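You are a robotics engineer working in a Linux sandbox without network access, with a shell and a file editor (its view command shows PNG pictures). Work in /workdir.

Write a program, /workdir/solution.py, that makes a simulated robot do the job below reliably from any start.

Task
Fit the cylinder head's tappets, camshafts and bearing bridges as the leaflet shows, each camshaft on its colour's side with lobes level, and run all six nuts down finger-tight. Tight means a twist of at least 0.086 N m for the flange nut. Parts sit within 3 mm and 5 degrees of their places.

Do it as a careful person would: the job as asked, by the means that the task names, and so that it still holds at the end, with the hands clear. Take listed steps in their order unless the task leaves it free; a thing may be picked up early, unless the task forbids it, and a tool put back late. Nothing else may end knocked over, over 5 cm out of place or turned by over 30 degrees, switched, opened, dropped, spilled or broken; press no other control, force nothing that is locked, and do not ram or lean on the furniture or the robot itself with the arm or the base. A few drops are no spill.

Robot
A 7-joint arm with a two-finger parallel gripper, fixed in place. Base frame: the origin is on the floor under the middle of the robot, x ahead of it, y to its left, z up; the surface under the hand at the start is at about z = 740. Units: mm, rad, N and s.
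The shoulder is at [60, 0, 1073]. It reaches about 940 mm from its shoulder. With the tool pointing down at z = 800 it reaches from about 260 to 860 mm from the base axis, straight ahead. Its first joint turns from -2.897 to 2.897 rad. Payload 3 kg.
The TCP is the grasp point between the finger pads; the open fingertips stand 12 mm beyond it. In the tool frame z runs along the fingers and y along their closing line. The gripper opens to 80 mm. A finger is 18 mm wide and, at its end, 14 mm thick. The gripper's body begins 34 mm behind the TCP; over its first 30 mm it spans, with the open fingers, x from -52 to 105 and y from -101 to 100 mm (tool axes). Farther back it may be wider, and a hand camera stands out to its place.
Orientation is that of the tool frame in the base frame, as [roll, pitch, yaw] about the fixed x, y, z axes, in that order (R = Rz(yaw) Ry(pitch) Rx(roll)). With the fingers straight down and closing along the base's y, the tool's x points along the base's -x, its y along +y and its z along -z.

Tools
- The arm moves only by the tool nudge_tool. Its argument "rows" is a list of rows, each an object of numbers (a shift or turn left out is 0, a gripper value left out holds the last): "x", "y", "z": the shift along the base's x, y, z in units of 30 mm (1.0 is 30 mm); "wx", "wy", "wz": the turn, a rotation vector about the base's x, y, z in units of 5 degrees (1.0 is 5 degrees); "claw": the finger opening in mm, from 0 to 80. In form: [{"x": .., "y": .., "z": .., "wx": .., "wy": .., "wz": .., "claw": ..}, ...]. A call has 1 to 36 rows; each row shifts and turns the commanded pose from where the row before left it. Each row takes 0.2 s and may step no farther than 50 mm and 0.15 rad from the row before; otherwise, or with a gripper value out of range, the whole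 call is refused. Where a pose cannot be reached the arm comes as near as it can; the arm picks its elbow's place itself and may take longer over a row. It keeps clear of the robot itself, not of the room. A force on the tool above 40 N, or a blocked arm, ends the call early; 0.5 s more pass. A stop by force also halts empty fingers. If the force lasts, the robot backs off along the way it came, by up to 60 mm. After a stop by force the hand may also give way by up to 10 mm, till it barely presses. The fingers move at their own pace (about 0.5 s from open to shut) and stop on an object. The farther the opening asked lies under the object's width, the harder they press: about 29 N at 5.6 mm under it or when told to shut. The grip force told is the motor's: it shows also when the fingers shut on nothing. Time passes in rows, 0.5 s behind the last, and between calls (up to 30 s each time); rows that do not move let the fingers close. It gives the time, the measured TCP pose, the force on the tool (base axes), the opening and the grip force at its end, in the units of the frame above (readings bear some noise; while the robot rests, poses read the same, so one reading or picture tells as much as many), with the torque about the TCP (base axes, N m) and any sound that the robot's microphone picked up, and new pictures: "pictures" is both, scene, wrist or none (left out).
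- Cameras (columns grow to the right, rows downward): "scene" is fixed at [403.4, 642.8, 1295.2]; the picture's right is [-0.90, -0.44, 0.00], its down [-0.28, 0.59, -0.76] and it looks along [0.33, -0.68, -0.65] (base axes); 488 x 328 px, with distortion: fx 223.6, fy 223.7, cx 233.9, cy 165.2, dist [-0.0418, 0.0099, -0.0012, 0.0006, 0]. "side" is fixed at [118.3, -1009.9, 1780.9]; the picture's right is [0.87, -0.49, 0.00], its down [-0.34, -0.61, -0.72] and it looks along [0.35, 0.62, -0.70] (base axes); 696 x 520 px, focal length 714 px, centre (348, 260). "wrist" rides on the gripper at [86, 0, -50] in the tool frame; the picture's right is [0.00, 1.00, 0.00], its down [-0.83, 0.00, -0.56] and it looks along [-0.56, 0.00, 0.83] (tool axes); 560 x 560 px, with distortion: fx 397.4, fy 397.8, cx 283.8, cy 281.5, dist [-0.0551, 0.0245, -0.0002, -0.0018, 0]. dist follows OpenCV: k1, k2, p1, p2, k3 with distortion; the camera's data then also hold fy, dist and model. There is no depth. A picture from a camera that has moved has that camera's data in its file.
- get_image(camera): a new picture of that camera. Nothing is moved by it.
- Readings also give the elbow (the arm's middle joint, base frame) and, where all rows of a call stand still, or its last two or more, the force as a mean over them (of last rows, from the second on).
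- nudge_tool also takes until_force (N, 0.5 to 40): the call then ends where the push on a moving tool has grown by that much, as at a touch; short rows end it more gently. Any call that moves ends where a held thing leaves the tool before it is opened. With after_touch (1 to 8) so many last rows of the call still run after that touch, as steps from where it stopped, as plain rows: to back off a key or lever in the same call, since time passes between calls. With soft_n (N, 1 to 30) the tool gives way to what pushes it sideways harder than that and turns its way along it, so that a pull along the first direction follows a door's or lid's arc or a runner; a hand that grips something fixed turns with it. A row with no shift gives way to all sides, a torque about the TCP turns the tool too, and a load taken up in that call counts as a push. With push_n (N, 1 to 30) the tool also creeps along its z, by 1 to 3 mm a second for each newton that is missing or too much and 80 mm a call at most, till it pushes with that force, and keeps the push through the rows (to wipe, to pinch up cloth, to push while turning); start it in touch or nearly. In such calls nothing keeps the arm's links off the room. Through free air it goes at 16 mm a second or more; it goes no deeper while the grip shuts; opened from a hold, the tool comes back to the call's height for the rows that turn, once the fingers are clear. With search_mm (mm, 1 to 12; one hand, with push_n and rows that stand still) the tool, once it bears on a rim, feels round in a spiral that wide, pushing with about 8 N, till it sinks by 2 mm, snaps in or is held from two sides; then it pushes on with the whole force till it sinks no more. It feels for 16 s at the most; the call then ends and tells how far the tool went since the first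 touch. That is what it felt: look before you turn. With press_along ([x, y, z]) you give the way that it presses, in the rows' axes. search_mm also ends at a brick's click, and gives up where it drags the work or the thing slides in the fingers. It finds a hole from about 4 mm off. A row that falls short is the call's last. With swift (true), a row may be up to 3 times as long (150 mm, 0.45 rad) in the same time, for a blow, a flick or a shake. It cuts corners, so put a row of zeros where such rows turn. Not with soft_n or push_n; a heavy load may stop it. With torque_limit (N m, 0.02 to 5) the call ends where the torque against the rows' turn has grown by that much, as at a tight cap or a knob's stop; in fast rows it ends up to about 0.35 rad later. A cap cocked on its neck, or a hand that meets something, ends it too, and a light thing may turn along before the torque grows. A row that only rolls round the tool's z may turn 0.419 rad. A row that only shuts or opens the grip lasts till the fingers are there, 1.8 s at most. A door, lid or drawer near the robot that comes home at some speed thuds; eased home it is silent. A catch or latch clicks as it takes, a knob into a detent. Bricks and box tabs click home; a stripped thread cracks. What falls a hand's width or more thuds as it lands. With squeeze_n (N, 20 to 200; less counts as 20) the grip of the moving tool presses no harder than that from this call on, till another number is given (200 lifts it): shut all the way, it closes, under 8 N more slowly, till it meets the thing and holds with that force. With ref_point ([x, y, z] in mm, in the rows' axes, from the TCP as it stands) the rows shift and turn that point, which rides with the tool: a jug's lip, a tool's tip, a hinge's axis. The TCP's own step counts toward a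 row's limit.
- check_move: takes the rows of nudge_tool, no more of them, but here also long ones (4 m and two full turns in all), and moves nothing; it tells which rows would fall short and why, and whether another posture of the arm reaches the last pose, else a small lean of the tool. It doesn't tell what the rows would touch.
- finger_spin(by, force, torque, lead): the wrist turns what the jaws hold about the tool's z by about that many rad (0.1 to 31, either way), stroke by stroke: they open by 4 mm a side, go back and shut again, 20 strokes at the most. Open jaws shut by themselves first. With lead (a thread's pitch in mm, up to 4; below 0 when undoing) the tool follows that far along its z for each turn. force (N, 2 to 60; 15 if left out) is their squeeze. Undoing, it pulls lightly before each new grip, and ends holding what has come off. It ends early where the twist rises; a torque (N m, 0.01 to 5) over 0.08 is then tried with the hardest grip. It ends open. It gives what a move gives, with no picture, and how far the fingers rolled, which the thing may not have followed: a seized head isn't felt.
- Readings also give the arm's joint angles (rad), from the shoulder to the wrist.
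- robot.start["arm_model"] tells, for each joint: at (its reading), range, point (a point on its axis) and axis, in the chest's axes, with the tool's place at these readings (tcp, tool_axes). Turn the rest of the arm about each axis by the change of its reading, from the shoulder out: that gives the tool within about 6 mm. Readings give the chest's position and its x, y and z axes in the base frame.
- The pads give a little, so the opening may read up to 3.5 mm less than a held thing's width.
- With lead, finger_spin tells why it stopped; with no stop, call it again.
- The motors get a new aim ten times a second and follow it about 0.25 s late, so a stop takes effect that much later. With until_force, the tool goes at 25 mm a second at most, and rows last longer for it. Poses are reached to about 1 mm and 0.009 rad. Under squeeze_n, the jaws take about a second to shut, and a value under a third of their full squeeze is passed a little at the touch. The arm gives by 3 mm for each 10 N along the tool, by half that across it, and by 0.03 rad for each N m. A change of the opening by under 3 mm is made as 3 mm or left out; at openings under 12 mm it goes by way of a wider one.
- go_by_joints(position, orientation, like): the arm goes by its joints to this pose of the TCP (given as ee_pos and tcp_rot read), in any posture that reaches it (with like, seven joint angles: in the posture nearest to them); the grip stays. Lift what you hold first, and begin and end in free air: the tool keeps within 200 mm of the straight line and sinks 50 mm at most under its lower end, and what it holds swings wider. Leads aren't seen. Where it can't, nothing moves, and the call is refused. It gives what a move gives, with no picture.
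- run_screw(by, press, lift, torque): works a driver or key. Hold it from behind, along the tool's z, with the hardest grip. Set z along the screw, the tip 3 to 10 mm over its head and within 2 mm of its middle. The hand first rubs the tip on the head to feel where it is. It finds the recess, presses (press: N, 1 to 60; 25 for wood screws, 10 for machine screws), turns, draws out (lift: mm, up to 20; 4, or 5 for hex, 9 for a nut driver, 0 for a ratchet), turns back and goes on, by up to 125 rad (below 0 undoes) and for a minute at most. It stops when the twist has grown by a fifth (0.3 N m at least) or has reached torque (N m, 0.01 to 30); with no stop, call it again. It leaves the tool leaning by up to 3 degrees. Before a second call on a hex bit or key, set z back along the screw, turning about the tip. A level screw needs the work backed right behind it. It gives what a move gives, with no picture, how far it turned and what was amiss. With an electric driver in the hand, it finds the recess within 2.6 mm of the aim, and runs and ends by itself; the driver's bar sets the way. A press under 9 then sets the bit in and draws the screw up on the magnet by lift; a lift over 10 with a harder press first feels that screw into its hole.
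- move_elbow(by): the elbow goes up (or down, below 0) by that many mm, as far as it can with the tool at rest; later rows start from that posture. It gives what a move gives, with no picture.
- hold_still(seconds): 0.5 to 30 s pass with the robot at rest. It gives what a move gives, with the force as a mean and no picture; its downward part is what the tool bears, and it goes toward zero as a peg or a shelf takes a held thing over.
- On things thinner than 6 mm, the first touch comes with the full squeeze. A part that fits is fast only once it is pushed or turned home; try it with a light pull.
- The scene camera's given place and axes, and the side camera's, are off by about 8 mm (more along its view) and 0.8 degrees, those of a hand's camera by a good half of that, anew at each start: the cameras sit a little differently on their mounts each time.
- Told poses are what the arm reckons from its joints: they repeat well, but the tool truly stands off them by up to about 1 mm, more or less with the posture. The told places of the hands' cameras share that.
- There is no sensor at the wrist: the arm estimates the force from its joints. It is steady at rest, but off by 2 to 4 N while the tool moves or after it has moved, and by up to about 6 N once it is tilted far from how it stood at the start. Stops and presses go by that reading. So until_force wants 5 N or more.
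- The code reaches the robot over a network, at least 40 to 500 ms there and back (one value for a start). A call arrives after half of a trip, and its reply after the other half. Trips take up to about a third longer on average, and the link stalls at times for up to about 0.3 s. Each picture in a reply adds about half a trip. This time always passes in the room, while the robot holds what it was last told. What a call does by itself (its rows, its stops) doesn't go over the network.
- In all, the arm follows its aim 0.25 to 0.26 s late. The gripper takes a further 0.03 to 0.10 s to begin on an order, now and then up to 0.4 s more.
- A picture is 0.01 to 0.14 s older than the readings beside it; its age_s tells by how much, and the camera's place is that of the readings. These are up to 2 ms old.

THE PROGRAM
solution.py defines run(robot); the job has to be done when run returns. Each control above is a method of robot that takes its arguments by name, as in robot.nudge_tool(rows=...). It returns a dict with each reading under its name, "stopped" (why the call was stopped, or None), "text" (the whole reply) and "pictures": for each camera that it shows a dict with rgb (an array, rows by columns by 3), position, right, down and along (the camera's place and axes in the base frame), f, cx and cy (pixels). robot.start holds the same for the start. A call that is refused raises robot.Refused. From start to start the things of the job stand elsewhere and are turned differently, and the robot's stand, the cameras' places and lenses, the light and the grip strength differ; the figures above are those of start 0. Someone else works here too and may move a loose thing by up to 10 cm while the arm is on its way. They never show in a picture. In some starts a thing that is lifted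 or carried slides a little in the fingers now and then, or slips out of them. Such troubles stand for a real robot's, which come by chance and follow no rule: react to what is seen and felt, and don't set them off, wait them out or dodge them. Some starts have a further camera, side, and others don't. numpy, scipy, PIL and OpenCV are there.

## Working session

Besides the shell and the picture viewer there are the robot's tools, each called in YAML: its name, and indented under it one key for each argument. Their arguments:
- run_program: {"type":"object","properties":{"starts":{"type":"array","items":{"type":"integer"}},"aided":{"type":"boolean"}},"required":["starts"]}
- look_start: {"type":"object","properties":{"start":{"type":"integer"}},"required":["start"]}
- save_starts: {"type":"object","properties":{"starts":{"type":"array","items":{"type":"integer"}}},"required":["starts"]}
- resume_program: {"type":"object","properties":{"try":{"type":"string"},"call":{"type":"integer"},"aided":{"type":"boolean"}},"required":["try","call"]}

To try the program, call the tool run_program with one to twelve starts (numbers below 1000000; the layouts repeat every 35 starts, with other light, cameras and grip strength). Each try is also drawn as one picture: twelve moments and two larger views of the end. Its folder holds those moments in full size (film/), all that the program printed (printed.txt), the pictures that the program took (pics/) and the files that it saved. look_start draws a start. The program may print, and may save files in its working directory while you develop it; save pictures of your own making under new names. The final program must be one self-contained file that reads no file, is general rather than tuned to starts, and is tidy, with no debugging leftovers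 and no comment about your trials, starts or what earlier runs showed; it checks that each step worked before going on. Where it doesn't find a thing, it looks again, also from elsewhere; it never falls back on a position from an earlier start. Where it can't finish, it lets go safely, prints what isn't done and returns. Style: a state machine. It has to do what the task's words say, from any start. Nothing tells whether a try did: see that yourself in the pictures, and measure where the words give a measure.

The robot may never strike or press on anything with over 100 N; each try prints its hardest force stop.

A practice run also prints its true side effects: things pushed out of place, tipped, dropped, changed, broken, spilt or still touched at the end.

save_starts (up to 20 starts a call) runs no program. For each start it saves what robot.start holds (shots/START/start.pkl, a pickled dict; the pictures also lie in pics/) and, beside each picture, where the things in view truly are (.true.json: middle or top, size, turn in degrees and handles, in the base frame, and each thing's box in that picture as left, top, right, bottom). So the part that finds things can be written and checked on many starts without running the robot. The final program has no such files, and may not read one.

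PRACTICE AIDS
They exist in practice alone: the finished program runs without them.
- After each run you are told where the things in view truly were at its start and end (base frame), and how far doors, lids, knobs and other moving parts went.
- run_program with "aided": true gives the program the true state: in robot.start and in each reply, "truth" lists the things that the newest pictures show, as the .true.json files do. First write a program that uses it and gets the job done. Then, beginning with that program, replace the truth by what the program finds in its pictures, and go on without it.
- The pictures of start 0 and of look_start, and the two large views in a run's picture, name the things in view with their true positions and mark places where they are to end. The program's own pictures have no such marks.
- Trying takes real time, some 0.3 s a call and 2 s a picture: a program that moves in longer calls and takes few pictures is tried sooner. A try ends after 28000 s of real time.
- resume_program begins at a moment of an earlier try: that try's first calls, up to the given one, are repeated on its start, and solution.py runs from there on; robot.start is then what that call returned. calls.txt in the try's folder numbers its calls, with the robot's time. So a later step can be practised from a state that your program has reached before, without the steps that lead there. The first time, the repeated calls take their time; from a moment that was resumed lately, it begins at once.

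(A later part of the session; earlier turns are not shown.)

```bash
cd /workdir && ls && wc -l src/*.py && cat build.py && cat src/g_job.py
```

```text
all.txt
build.py
dev
ev
n
old
pics
rep
runs
shots
solution.py
src
start0
   169 src/a_geometry.py
   163 src/b_shapes.py
   356 src/c_vision.py
   257 src/d_arm.py
   255 src/e_kinds.py
   357 src/f_bench.py
   528 src/g_job.py
  2085 total
import sys, glob, re
dev = len(sys.argv) > 1
text = ''.join(open(f).read().rstrip('\n') + '\n\n\n' for f in sorted(glob.glob('/workdir/src/[a-y]_*.py'))).rstrip('\n') + '\n'
if dev:
    text += open('/workdir/dev/hooks.py').read() + f'LAST_STEP = {sys.argv[1]}\n' + ''.join(open(f).read() for f in sys.argv[2:])
else:
    text = ''.join(l for l in text.splitlines(True) if not l.rstrip().endswith('#dev'))
compile(text, 'solution.py', 'exec')
open('/workdir/solution.py', 'w').write(text)
print(len(text.splitlines()), 'lines')
# ---------------------------------------------------------------- the job

class State(Enum):
    FIND_HEAD = auto()
    CALIBRATE = auto()
    SURVEY = auto()
    CHOOSE = auto()
    APPROACH = auto()
    GRASP = auto()
    SLIDE = auto()
    WIPE = auto()
    CARRY = auto()
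    SET_DOWN = auto()
    ALIGN = auto()
    INSERT = auto()
    FASTEN = auto()
    UNDO = auto()
    LEVEL = auto()
    VERIFY = auto()
    INSPECT = auto()
    PUT_BACK = auto()
    LOOK_AGAIN = auto()
    SEARCH = auto()
    EXAMINE = auto()
    WITHDRAW = auto()
    DONE = auto()


ABOVE_ALL = TABLE + 305    # the hand stays higher than this until it has seen what stands on the bench
TORQUE = 0.14              # N m, to which the nuts are run down
THREAD, RUN = 1.25, 7.5    # the studs' pitch, and how far a nut goes down on them
SURVEYED = ((300, 80), (260, -130), (100, 270), (-120, 270), (-260, 110), (-320, -100))


class Job:
    """The state machine. Each state has a method of its name, which returns the next state."""

    def __init__(self, robot):
        self.robot, self.arm = robot, Arm(robot)
        self.correction = np.eye(4)
        self.bench = self.move = None
        self.head_views = []
        self.step = None                     # of the leaflet
        self.leads = []                      # where a fallen part may lie
        self.searches = self.setbacks = 0    # since a part was last fitted

    def run(self):
        state = State.FIND_HEAD
        while state is not State.DONE:
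            note('==', state.name)  #dev
            try:
                state = getattr(self, state.name.lower())()
            except self.robot.Refused as refusal:
                print(f'The robot refused a call: {refusal}')
                self.arm.aim = self.arm.measured()
                state = State.DONE if state is State.WITHDRAW else State.WITHDRAW

    # ------------------------------------------------------------ seeing and moving

    def look(self):
        return View(self.robot.get_image(camera='wrist')['pictures']['wrist'], self.arm.opening, self.correction)

    def holds(self):
        return self.arm.reply['gripper_force'] > 5 and self.arm.opening > 9

    def travel(self, goal, opening=None, then=()):
        """Takes the hand, and what it holds, to a pose from which it can go on through the poses `then`."""
        arm, terrain = self.arm, self.bench.terrain()
        points = hand_points(round(max(arm.opening, opening or 0)))
        if self.holds():
            points = np.r_[points, carried(self.move.held, self.move.part.kind.shape.skin)]
        arm.unfold(terrain, points)
        if arm.skewed() and not self.holds():
            arm.square_up(terrain, points)
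            note('squared', arm.reply['joint angles'])  #dev
        way = arm.route(goal, terrain, points)
        if way is None or not arm.reaches(way + list(then)):
            note('no way', way is None, at(goal), np.array(attitude(goal)) / DEG, arm.stretch(goal), arm.twist(goal), arm.reply['joint angles'])  #dev
            return False
        if len(way) > 1 and terrain.headroom(arm.bulk(goal, points), 6) < 0:    # it ends close beside something
            return arm.follow(way[:-1], claw=opening) and arm.feel(goal, 10, 5, 0) < 3
        return arm.follow(way, claw=opening)

    def look_at(self, target, distance, pitches, twist=None, lowest=0.0, aside=0.0):
        """A list with one picture of a target, or an empty one if the arm can't get there."""
        twist = self.arm.twist(self.arm.aim) if twist is None else twist * DEG
        for tool in self.bench.viewpoints(target, distance, pitches, twist, lowest, aside)[:12:2]:
            if self.travel(tool, 80):
                return [self.look()]
        return []

    def look_round(self, target, distance, pitches, lowest):
        """Pictures of a target from three sides."""
        nearest = np.copysign(115, self.arm.twist(self.arm.aim))
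        return [view for twist in (nearest, 0, -nearest) for view in self.look_at(target, distance, pitches, twist, lowest)]

    def measure_held(self, view):
        """Finds how the part sits in the fingers, if the picture shows that well."""
        move, kind = self.move, self.move.part.kind
        starts = twists(x=(0, -3, 3), z=(0, -3, 3, 7), pitch=(0, -7, 7, -14, 14) if kind.long else (0,))
        pose, quality = best_fit(kind.shape, view.tool @ move.held, [view], kind.sway, starts, (), view.tool, 0.012)
        note('held', kind.name, f'q{quality:.2f}', six(inv(view.tool) @ pose @ move.grasp.tool), 'w', self.arm.opening)  #dev
        keep('held', view, [(kind.shape, pose)], prior=view.tool @ move.held)  #dev
        if quality > kind.sure and not move.grasp.slack:
            move.held = inv(view.tool) @ pose

    def head_in(self, view, covers):
        """The head's pose as a picture shows it. This takes out the arm's error in its present posture."""
        head = self.bench.head
        pose, quality = fit(HEAD, head, [view], (1, 1, 0.7, 0, 0, 0.002), CLOSING_IN, covers + self.bench.fitted()[1:])
        note('head', f'q{quality:.2f}', six(inv(head) @ pose))  #dev
        return pose if quality > 0.3 and alike(pose, head, 3.5, 0.02) else head

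    def seen_in(self, seat):
        """Looks at a seat. Returns the pose of what is in it relative to the seat, or None if that doesn't show."""
        bench, kind, view = self.bench, seat.kind, self.look()
        seated = self.head_in(view, [(kind.shape, bench.head @ seat.pose)]) @ seat.pose
        starts = twists(z=(0, 3, 6), roll=(0, -8, 8, -16, 16) if kind.rolls_in_seat else (0,),
                        yaw=(0, -20, 20) if kind is NUT_KIND else (0,))
        pose, quality = best_fit(kind.shape, seated, [view], kind.rattle, starts, bench.fitted(but=seat))
        note('verify', kind.name, f'q{quality:.2f}', six(inv(seated) @ pose), tilts())  #dev
        keep('verify', view, [(kind.shape, pose)], prior=seated)  #dev
        return inv(seated) @ pose if quality > kind.sure else None

    def gap(self):
        """How high the tool is over where it has the part in its place."""
        return at(self.arm.measured())[2] - at(self.move.place)[2]

    def let_go(self):
        """Opens the fingers and draws them off along their faces, so that they don't hook the part."""
        move, arm, kind = self.move, self.arm, self.move.part.kind
        arm.grip(kind.to_leave(move.grasp))
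        across = arm.aim[:3, 1]
        off = shift(*20 * unit(Z - across[2] * across)) @ arm.aim
        arm.follow([off, shift(z=kind.peek) @ arm.aim], 15)

    def lost(self):
        """The part is no longer in the fingers, and it isn't known how it lies."""
        part = self.move.part
        part.pose, part.fallen = self.arm.aim @ self.move.held, True
        self.step = None
        note('LOST', part.kind.name, at(inv(self.bench.head) @ part.pose))  #dev
        return State.LOOK_AGAIN

    def missed(self):
        """The part wasn't seen or gripped as expected."""
        part = self.move.part
        part.fallen |= self.bench.misses(part) > 0
        self.bench.missed.append((part.kind, at(part.pose)))
        note('MISSED', part.kind.name, at(inv(self.bench.head) @ part.pose))  #dev
        return State.LOOK_AGAIN

    # ------------------------------------------------------------ finding the things

    def find_head(self):
        def sighting(view, centre=(200, 0, DECK), half=750, step=4):
            found = Plan([view], centre, half, step).seek(HEAD, shift(z=DECK), np.arange(0, 360, 6) * DEG, 1)
            return found[0] if found else (0, shift(500, 0, DECK))

        def guesses():
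            views = [View(picture, self.arm.opening if camera == 'wrist' else None)
                     for camera, picture in self.robot.start['pictures'].items()]
            yield from sorted(map(sighting, views), key=lambda found: -found[0])
            for bearing in (0, 45, 90, -45, -90):
                for view in self.look_at(carried(turn(bearing * DEG * Z), (560, 0, DECK)), 450, (26, 18, 10), 0, ABOVE_ALL):
                    yield sighting(view)

        for score, guess in guesses():
            self.bench = Bench(self.arm, guess)
            for view in self.look_at(at(guess), 380, (30, 22, 14), -120, ABOVE_ALL) if score > 0.4 else ():
                note('guess', score, at(guess))  #dev
                score, self.bench.head = sighting(view, at(guess), 260, 3)
                note('seen', score, at(self.bench.head))  #dev
                if score > 0.6:
                    return State.CALIBRATE
        print('The cylinder head was not found.')
        return State.WITHDRAW

    def calibrate(self):
        head = self.bench.head
        for twist, aside, pitches in ((-130, 95, (30, 22, 14)), (-70, -95, (14, 22, 30)), (0, 0, (34, 26, 18)),
                                      (70, 95, (14, 22, 30)), (130, -95, (30, 22, 14))):
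            self.head_views += self.look_at(at(head), 325, pitches, twist, ABOVE_ALL, aside)
        if len(self.head_views) < 3:
            return State.WITHDRAW
        self.bench.head, self.correction = calibrate(reconcile(head, self.head_views), [], self.head_views, CLOSING_IN)
        note('cal', six(self.bench.head), six(self.correction))  #dev
        return State.SURVEY

    def survey(self):
        bench = self.bench
        views = [view for x, y in SURVEYED
                 for view in self.look_at(carried(bench.head, (x, y, -90)), 430, (32, 24, 16, 8), None, ABOVE_ALL)]
        bench.others = corners_of(other_things(self.head_views + views, bench.head), bench.head)
        bench.update(views, at(bench.head), 540)
        marks = [(kind.shape, part.pose) for kind in TAPPET_KINDS.values() for part in bench.candidates(kind)]
        bench.head, self.correction = calibrate(bench.head, marks, self.head_views + views, (6, 5, 4, 3, 3, 2, 2, 2, 1.5))
        note('cal', six(bench.head), six(self.correction))  #dev
        bench.refine(views, bench.loose)
        for view in self.head_views: keep('cal', view, [(HEAD, bench.head)])  #dev
        for view in views: keep('survey', view, [(p.kind.shape, p.pose) for p in bench.loose], head=bench.head, others=bench.others)  #dev
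        inventory(bench)  #dev
        return State.CHOOSE

    # ------------------------------------------------------------ taking a part

    def choose(self):
        seats = self.bench.next_seats()
        if not seats or seats[0].step != self.step:
            return State.INSPECT
        seats = [seat for seat in seats if seat.failures < 6]
        if not seats or self.setbacks > 14:
            return State.WITHDRAW
        self.move = self.bench.best_move(seats)
        if self.move is None:
            return State.SEARCH if self.searches < 3 else State.WITHDRAW
        m = self.move; note('move', m.part.kind.name, at(inv(self.bench.head) @ m.part.pose), m.grasp.use, f'c{m.cost:.1f}', np.array(attitude(m.pick)) / DEG, '->', at(m.seat.pose) if m.seat else f'aside {m.grasp.tilt} {at(inv(self.bench.head) @ m.goal)}', np.array(attitude(inv(self.bench.head) @ m.place)) / DEG)  #dev
        return State.APPROACH

    def approach(self):
        move, bench = self.move, self.bench
        part, kind = move.part, move.part.kind
        if not self.travel(shift(z=kind.peek) @ move.pick, kind.to_take(move.grasp), [move.pick]):
            bench.shunned.append(move.pick)
            self.setbacks += 0.5
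            return State.LOOK_AGAIN if self.arm.reply['stopped'] else State.CHOOSE
        if move.grasp.use == 'wipe':
            return State.WIPE
        view = self.look()
        starts = twists(x=(0, -3, 3), y=(0, -3, 3), yaw=(0, 20, -20) if kind is NUT_KIND and not part.fallen else (0,))
        if part.fallen:
            pivot, freedom = shift(*at(part.pose)), (2, 2, 0.5, 0.01, 0.01, 0.03)
        else:
            pivot, freedom = part.pose, (3, 3, 0.7 * (not part.measured), 0.04 * kind.rolls_in_seat, 0, kind.slew)
        pose, quality = best_fit(kind.shape, part.pose, [view], freedom, starts, bench.fitted(), pivot)
        note('peek', f'q{quality:.2f}', six(inv(part.pose) @ pose))  #dev
        keep('peek', view, [(kind.shape, pose)], prior=part.pose)  #dev
        if quality < kind.sure * (0.6 if part.fallen else 1):
            return self.missed()
        as_planned = part.measured or alike(pose, part.pose, 3, 4 * DEG)
        move.pick = pose @ inv(part.pose) @ move.pick
        part.pose, part.measured = pose, True
        return State.GRASP if as_planned else State.CHOOSE

    def grasp(self):
        move, arm = self.move, self.arm
        part, kind = move.part, move.part.kind
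        over = shift(z=kind.peek) @ move.pick
        arm.follow([over])
        short = arm.feel(move.pick, 8, 5, 2.5)
        note('down', short, six(inv(move.pick) @ arm.measured()))  #dev
        if short < 2.5:
            arm.settle(move.pick)
            note('settled', six(inv(move.pick) @ arm.measured()))  #dev
            if move.grasp.shut:
                return State.SLIDE if move.grasp.use == 'push' else State.WIPE
            arm.grip(0)
            note('grip', arm.opening, arm.reply['gripper_force'])  #dev
            if self.holds() and abs(arm.opening - kind.width - move.grasp.bulge) < 2.5 + move.grasp.slack:
                self.bench.loose.remove(part)
                move.held = shift(*at(inv(arm.measured()) @ move.pick) * (1, 0, 1)) @ move.held
                if kind is NUT_KIND and part.seat:
                    return State.FASTEN
                return {'drag': State.SLIDE, 'roll': State.LEVEL}.get(move.grasp.use, State.CARRY)
            arm.grip(kind.to_take(move.grasp))
        arm.follow([over], 15)
        self.bench.shunned.append(move.pick)
        return self.missed()

    def slide(self):
        move, arm = self.move, self.arm
        arm.feel(move.place, 12, 5, 10)
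        move.part.pose = arm.aim @ move.held
        if move.grasp.use == 'push':
            arm.follow([shift(*4 * unit(at(move.pick) - at(move.place))) @ arm.aim])
        self.let_go()
        return State.LOOK_AGAIN

    def wipe(self):
        """Bears on a part with the fingertips and draws them along: a small part follows, and a bridge tips over."""
        move, arm = self.move, self.arm
        force, stride = (10, 2) if move.grasp.use == 'tip' else (7, 4)
        if arm.feel(move.pick, 8, 5, 4) < 4:
            arm.feel(shift(z=-8) @ move.pick, force - 2, 1, 8)
            note('pressed', at(arm.measured()) - at(move.pick), arm.reply['force'])  #dev
            arm.follow([move.place @ inv(move.pick) @ arm.aim], stride, push_n=force, press_along=[0, 0, -1])
            note('wiped', at(arm.measured()) - at(move.place), arm.reply['force'])  #dev
        self.bench.shunned.append(move.pick)
        move.part.pose, move.part.fallen = move.goal, True
        arm.rise(move.part.kind.peek, 15)
        return State.LOOK_AGAIN

    def carry(self):
        move, arm, kind = self.move, self.arm, self.move.part.kind
        out = self.bench.way_out(carried(arm.aim @ move.held, kind.shape.skin))
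        if out.any():
            note('draw out', out)  #dev
            arm.feel(shift(*out + 5 * Z) @ arm.aim, 10, 5, 50)
        arm.rise(kind.peek - 15, 10)
        if not self.holds():
            return self.lost()
        self.measure_held(self.look())
        goal = move.goal @ inv(move.held)
        arrived = self.travel(shift(z=kind.entry + 7 if move.seat else 20) @ goal, then=[goal])
        if not self.holds():
            return self.lost()
        if not arrived:
            self.bench.shunned.append(move.place)
            return State.PUT_BACK
        return State.ALIGN if move.seat else State.SET_DOWN

    def set_down(self):
        move, arm, part = self.move, self.arm, self.move.part
        self.measure_held(self.look())
        place = move.goal @ inv(move.held)
        arm.follow([shift(z=20) @ place], 15)
        if self.holds():
            arm.feel(shift(z=-2) @ place, 6, 2, 5)
        note('set down', six(inv(place) @ arm.measured()), arm.reply['force'])  #dev
        if not self.holds():
            return self.lost()
        self.let_go()
        self.setbacks += 1
        part.pose, part.measured = move.goal, False
        if part.fallen:
            self.leads = [part]
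            return State.EXAMINE
        self.bench.loose.append(part)
        return State.CHOOSE

    # ------------------------------------------------------------ fitting it

    def align(self):
        move, arm, kind = self.move, self.arm, self.move.part.kind
        for _ in range(4):
            view = self.look()
            self.measure_held(view)
            head = self.head_in(view, [(kind.shape, view.tool @ move.held)])
            move.place = head @ inv(self.bench.head) @ move.goal @ inv(move.held)
            wanted = shift(z=kind.entry + 7) @ move.place
            error = wanted @ inv(view.tool)
            aside = norm((carried(error, at(view.tool @ move.held)) - at(view.tool @ move.held))[:2])
            note('align', six(inv(view.tool) @ wanted), aside)  #dev
            keep('align', view, [(HEAD, head), (kind.shape, view.tool @ move.held)], head=self.bench.head)  #dev
            move.bias = arm.aim @ inv(view.tool)
            if aside < 0.6 and norm(turn_of(error)) < 0.012:
                break
            arm.follow([move.bias @ wanted], 10)
            if not self.holds():
                return self.lost()
        return State.INSERT

    def insert(self):
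        move, arm, kind = self.move, self.arm, self.move.part.kind
        arm.feel(shift(z=kind.drop or -2) @ move.bias @ move.place, kind.push, 2, 4.5)
        note('insert', 'gap', self.gap(), six(inv(move.place) @ arm.measured()), arm.reply['force'])  #dev
        if self.gap() > kind.lodged and self.holds():
            arm.press(8, search_mm=3)
            note('search', 'gap', self.gap(), six(inv(move.place) @ arm.measured()), arm.reply['stopped'])  #dev
        if self.gap() > kind.lodged and self.holds():
            keep('stuck', self.look(), [])  #dev
            move.seat.failures += 1
            arm.follow([shift(z=kind.entry + 7) @ move.place], 10)
            if not self.holds():
                return self.lost()
            return State.ALIGN if move.seat.failures % 3 else State.PUT_BACK
        if kind is NUT_KIND:
            return State.FASTEN if self.holds() else self.lost()
        self.let_go()
        return State.VERIFY

    def fasten(self):
        move, arm, height = self.move, self.arm, RUN
        move.place, move.held = move.place @ move.held @ move.grasp.tool, inv(move.grasp.tool)
        if move.part.seat:    # it was found on its stud
            height = np.clip(at(move.part.pose)[2] - at(move.goal)[2], 0, RUN)
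            move.place, move.part.seat = shift(z=-height) @ move.pick, None
        arm.grip(NUT_KIND.to_leave(move.grasp))
        for _ in range(6):
            over_stud = shift(*at(move.place) + height * Z) @ hand(attitude(arm.aim)[0])
            arm.follow([over_stud], 5)
            arm.settle(over_stud)
            rolled = arm.spin(by=31, force=20, torque=TORQUE, lead=THREAD)
            height = max(0, height - rolled * THREAD / (2 * np.pi))
            note('spin', f'rolled {rolled:.1f} left {height:.1f} gap', self.gap(), six(inv(move.place) @ arm.measured())[:18], arm.reply['stopped'])  #dev
            if 'twist' in (arm.reply['stopped'] or ''):
                if height > 3.5:
                    break
                arm.rise(NUT_KIND.peek, 15)
                return State.VERIFY
        return State.UNDO

    def undo(self):
        """Takes off a nut that has jammed before it was down, or that doesn't get tight."""
        move, arm = self.move, self.arm
        move.seat.failures += 1
        for _ in range(3):
            rolled = arm.spin(by=-31, force=20, lead=-THREAD)
            note('undo', rolled, 'gap', self.gap(), arm.opening, arm.reply['gripper_force'], arm.reply['stopped'])  #dev
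            if self.holds():
                move.goal = flat(*at(move.goal), heading((arm.aim @ move.held)[:, 0]))
                arm.rise(NUT_KIND.entry, 10)
                break
        return State.ALIGN if self.holds() else self.lost()

    def level(self):
        """Rolls a camshaft in its seat till its lobes are level."""
        move, arm = self.move, self.arm
        self.measure_held(self.look())
        shaft = arm.measured() @ move.held
        roll = turn_of(inv(move.goal) @ shaft)[0]
        note('level', roll / DEG, tilts())  #dev
        arm.follow([turn(-roll * move.goal[:3, 0], at(shaft)) @ arm.aim])
        self.let_go()
        return State.VERIFY

    def verify(self):
        seat = self.move.seat
        off = self.seen_in(seat)
        if off is None or not seat.kind.is_in(off, *HOME):
            seat.failures += 1
            return self.lost()
        seat.filled = True
        self.searches = self.setbacks = 0
        return State.CHOOSE

    def inspect(self):
        """Checks the camshafts after each step of the leaflet and after a mishap, as either may disturb them."""
        bench = self.bench
        bridged = bench.wanted(BRIDGE_KIND) < len(WALLS)
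        for seat in bench.seats:
            kind, seated = seat.kind, bench.head @ seat.pose
            over = (shift(z=kind.peek) @ seated @ grasp.tool for grasp in kind.grasps if grasp.use == 'roll')
            if seat.filled and any(self.travel(tool, kind.width + kind.play) for tool in over):
                off = self.seen_in(seat)
                if (off is None or not kind.is_in(off, *HOME)) and not bridged and seat.failures < 4:
                    seat.filled, seat.failures = False, seat.failures + 1
                    self.leads, self.step = [Part(kind, seated, fallen=True)], None
                    return State.EXAMINE
                if off is not None and abs(turn_of(off)[0]) > (2.7 + 0.4 * seat.failures) * DEG:
                    seat.filled, seat.failures = False, seat.failures + 1
                    bench.loose.append(Part(kind, seated @ off, score=3, seat=seat))
        seats = bench.next_seats()
        if seats and seats[0].step > LAST_STEP:  #dev
            return State.WITHDRAW  #dev
        if not seats:
            return State.WITHDRAW
        self.step = seats[0].step
        return State.CHOOSE

    # ------------------------------------------------------------ when a part isn't where it should be

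    def put_back(self):
        move, part = self.move, self.move.part
        move.seat, move.goal, part.fallen = None, move.pick @ inv(move.grasp.tool), True
        if not self.travel(shift(z=20) @ move.goal @ inv(move.held)):
            now = self.arm.aim @ move.held
            move.goal = shift(z=-self.bench.terrain().headroom(carried(now, part.kind.shape.skin), 0)) @ now
        return State.SET_DOWN if self.holds() else self.lost()

    def look_again(self):
        bench, part, kind = self.bench, self.move.part, self.move.part.kind
        self.setbacks += 1
        spot = np.r_[at(part.pose)[:2], bench.level + 15]
        lowest = DECK + 60 + kind.shape.radius
        if part.fallen:
            self.arm.grip(max(self.arm.opening, kind.width + 6))
            self.arm.rise(max(0.0, lowest + 20 - at(self.arm.aim)[2]), 20)
        views = self.look_round(spot, 300 + 1.3 * kind.shape.radius, (24, 16, 32, 8), lowest)
        known = bench.loose = [other for other in bench.loose if other is not part]
        bench.update(views, spot, 260)
        if part.fallen:    # what has newly turned up of its kind may lie in any way
            bench.loose = [new for new in bench.loose
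                           if new.kind is not kind or any(norm(at(new.pose) - at(old.pose)) < 8 for old in known)]
        self.leads = [part] if part.fallen and bench.misses(part) else []
        if part.fallen or bench.lacks(kind):
            self.leads += bench.strays(kind, views, spot, 220)
        for view in views: keep('again', view, [(p.kind.shape, p.pose) for p in bench.loose + self.leads[:1]], **snapshot(self, kind, spot))  #dev
        inventory(bench, self.leads)  #dev
        return State.EXAMINE if part.fallen or self.leads else State.CHOOSE

    def search(self):
        bench = self.bench
        self.searches += 1
        twist = 100 * np.cos(2 * self.searches)
        views = [view for x, y in SURVEYED + ((0, -170), (0, 0))
                 for view in self.look_at(carried(bench.head, (x, 0.8 * y, -90)), 430, (16, 24, 8, 32), twist, ABOVE_ALL)]
        bench.update(views, at(bench.head), 540)
        kinds = dict.fromkeys(seat.kind for seat in bench.next_seats())
        self.leads = [lead for kind in kinds if bench.lacks(kind) for lead in bench.strays(kind, views, at(bench.head), 480)]
        for view in views: keep('search', view, [(p.kind.shape, p.pose) for p in bench.loose + self.leads[:1]], **snapshot(self, list(kinds)[0], at(bench.head)))  #dev
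        inventory(bench, self.leads)  #dev
        return State.EXAMINE

    def examine(self):
        if not self.leads:
            return State.CHOOSE if self.searches else State.SEARCH
        bench, lead = self.bench, self.leads.pop(0)
        kind, radius = lead.kind, lead.kind.shape.radius
        bench.loose.append(lead)
        views = self.look_round(at(lead.pose), 150 + 1.1 * radius, (4, 14, 24, 34), (DECK + 60 + radius / 2) * kind.long)
        bench.loose.remove(lead)
        found = bench.strays(kind, views, at(lead.pose), 25 + radius, lead.pose)
        note('examined', ' | '.join(f'q{p.quality:.2f} s{p.score:.2f} {at(inv(bench.head) @ p.pose)} t{np.arccos(p.pose[2, 2]) / DEG:.0f}' for p in found))  #dev
        for view in views: keep('examine', view, [(p.kind.shape, p.pose) for p in found[:1]], **snapshot(self, kind, at(lead.pose)))  #dev
        if not found or found[0].score < kind.certain:
            bench.missed.append((kind, at(lead.pose)))
            return State.EXAMINE
        bench.adopt(found[0])
        return State.CHOOSE

    # ------------------------------------------------------------ the end

    def withdraw(self):
        arm = self.arm
        if self.holds():
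            arm.feel(shift(z=TABLE - at(arm.aim)[2]) @ arm.aim, 8, 5, 0)
            self.let_go()
        arm.rise(max(0.0, ABOVE_ALL + 30 - at(arm.aim)[2]))
        for seat in self.bench.seats:
            if not seat.filled:
                print(f'Not done: the {seat.kind.name} at {at(seat.pose)[:2]} mm from the middle of the head.')
        return State.DONE


def run(robot):
    watch(robot)  #dev
    Job(robot).run()
```

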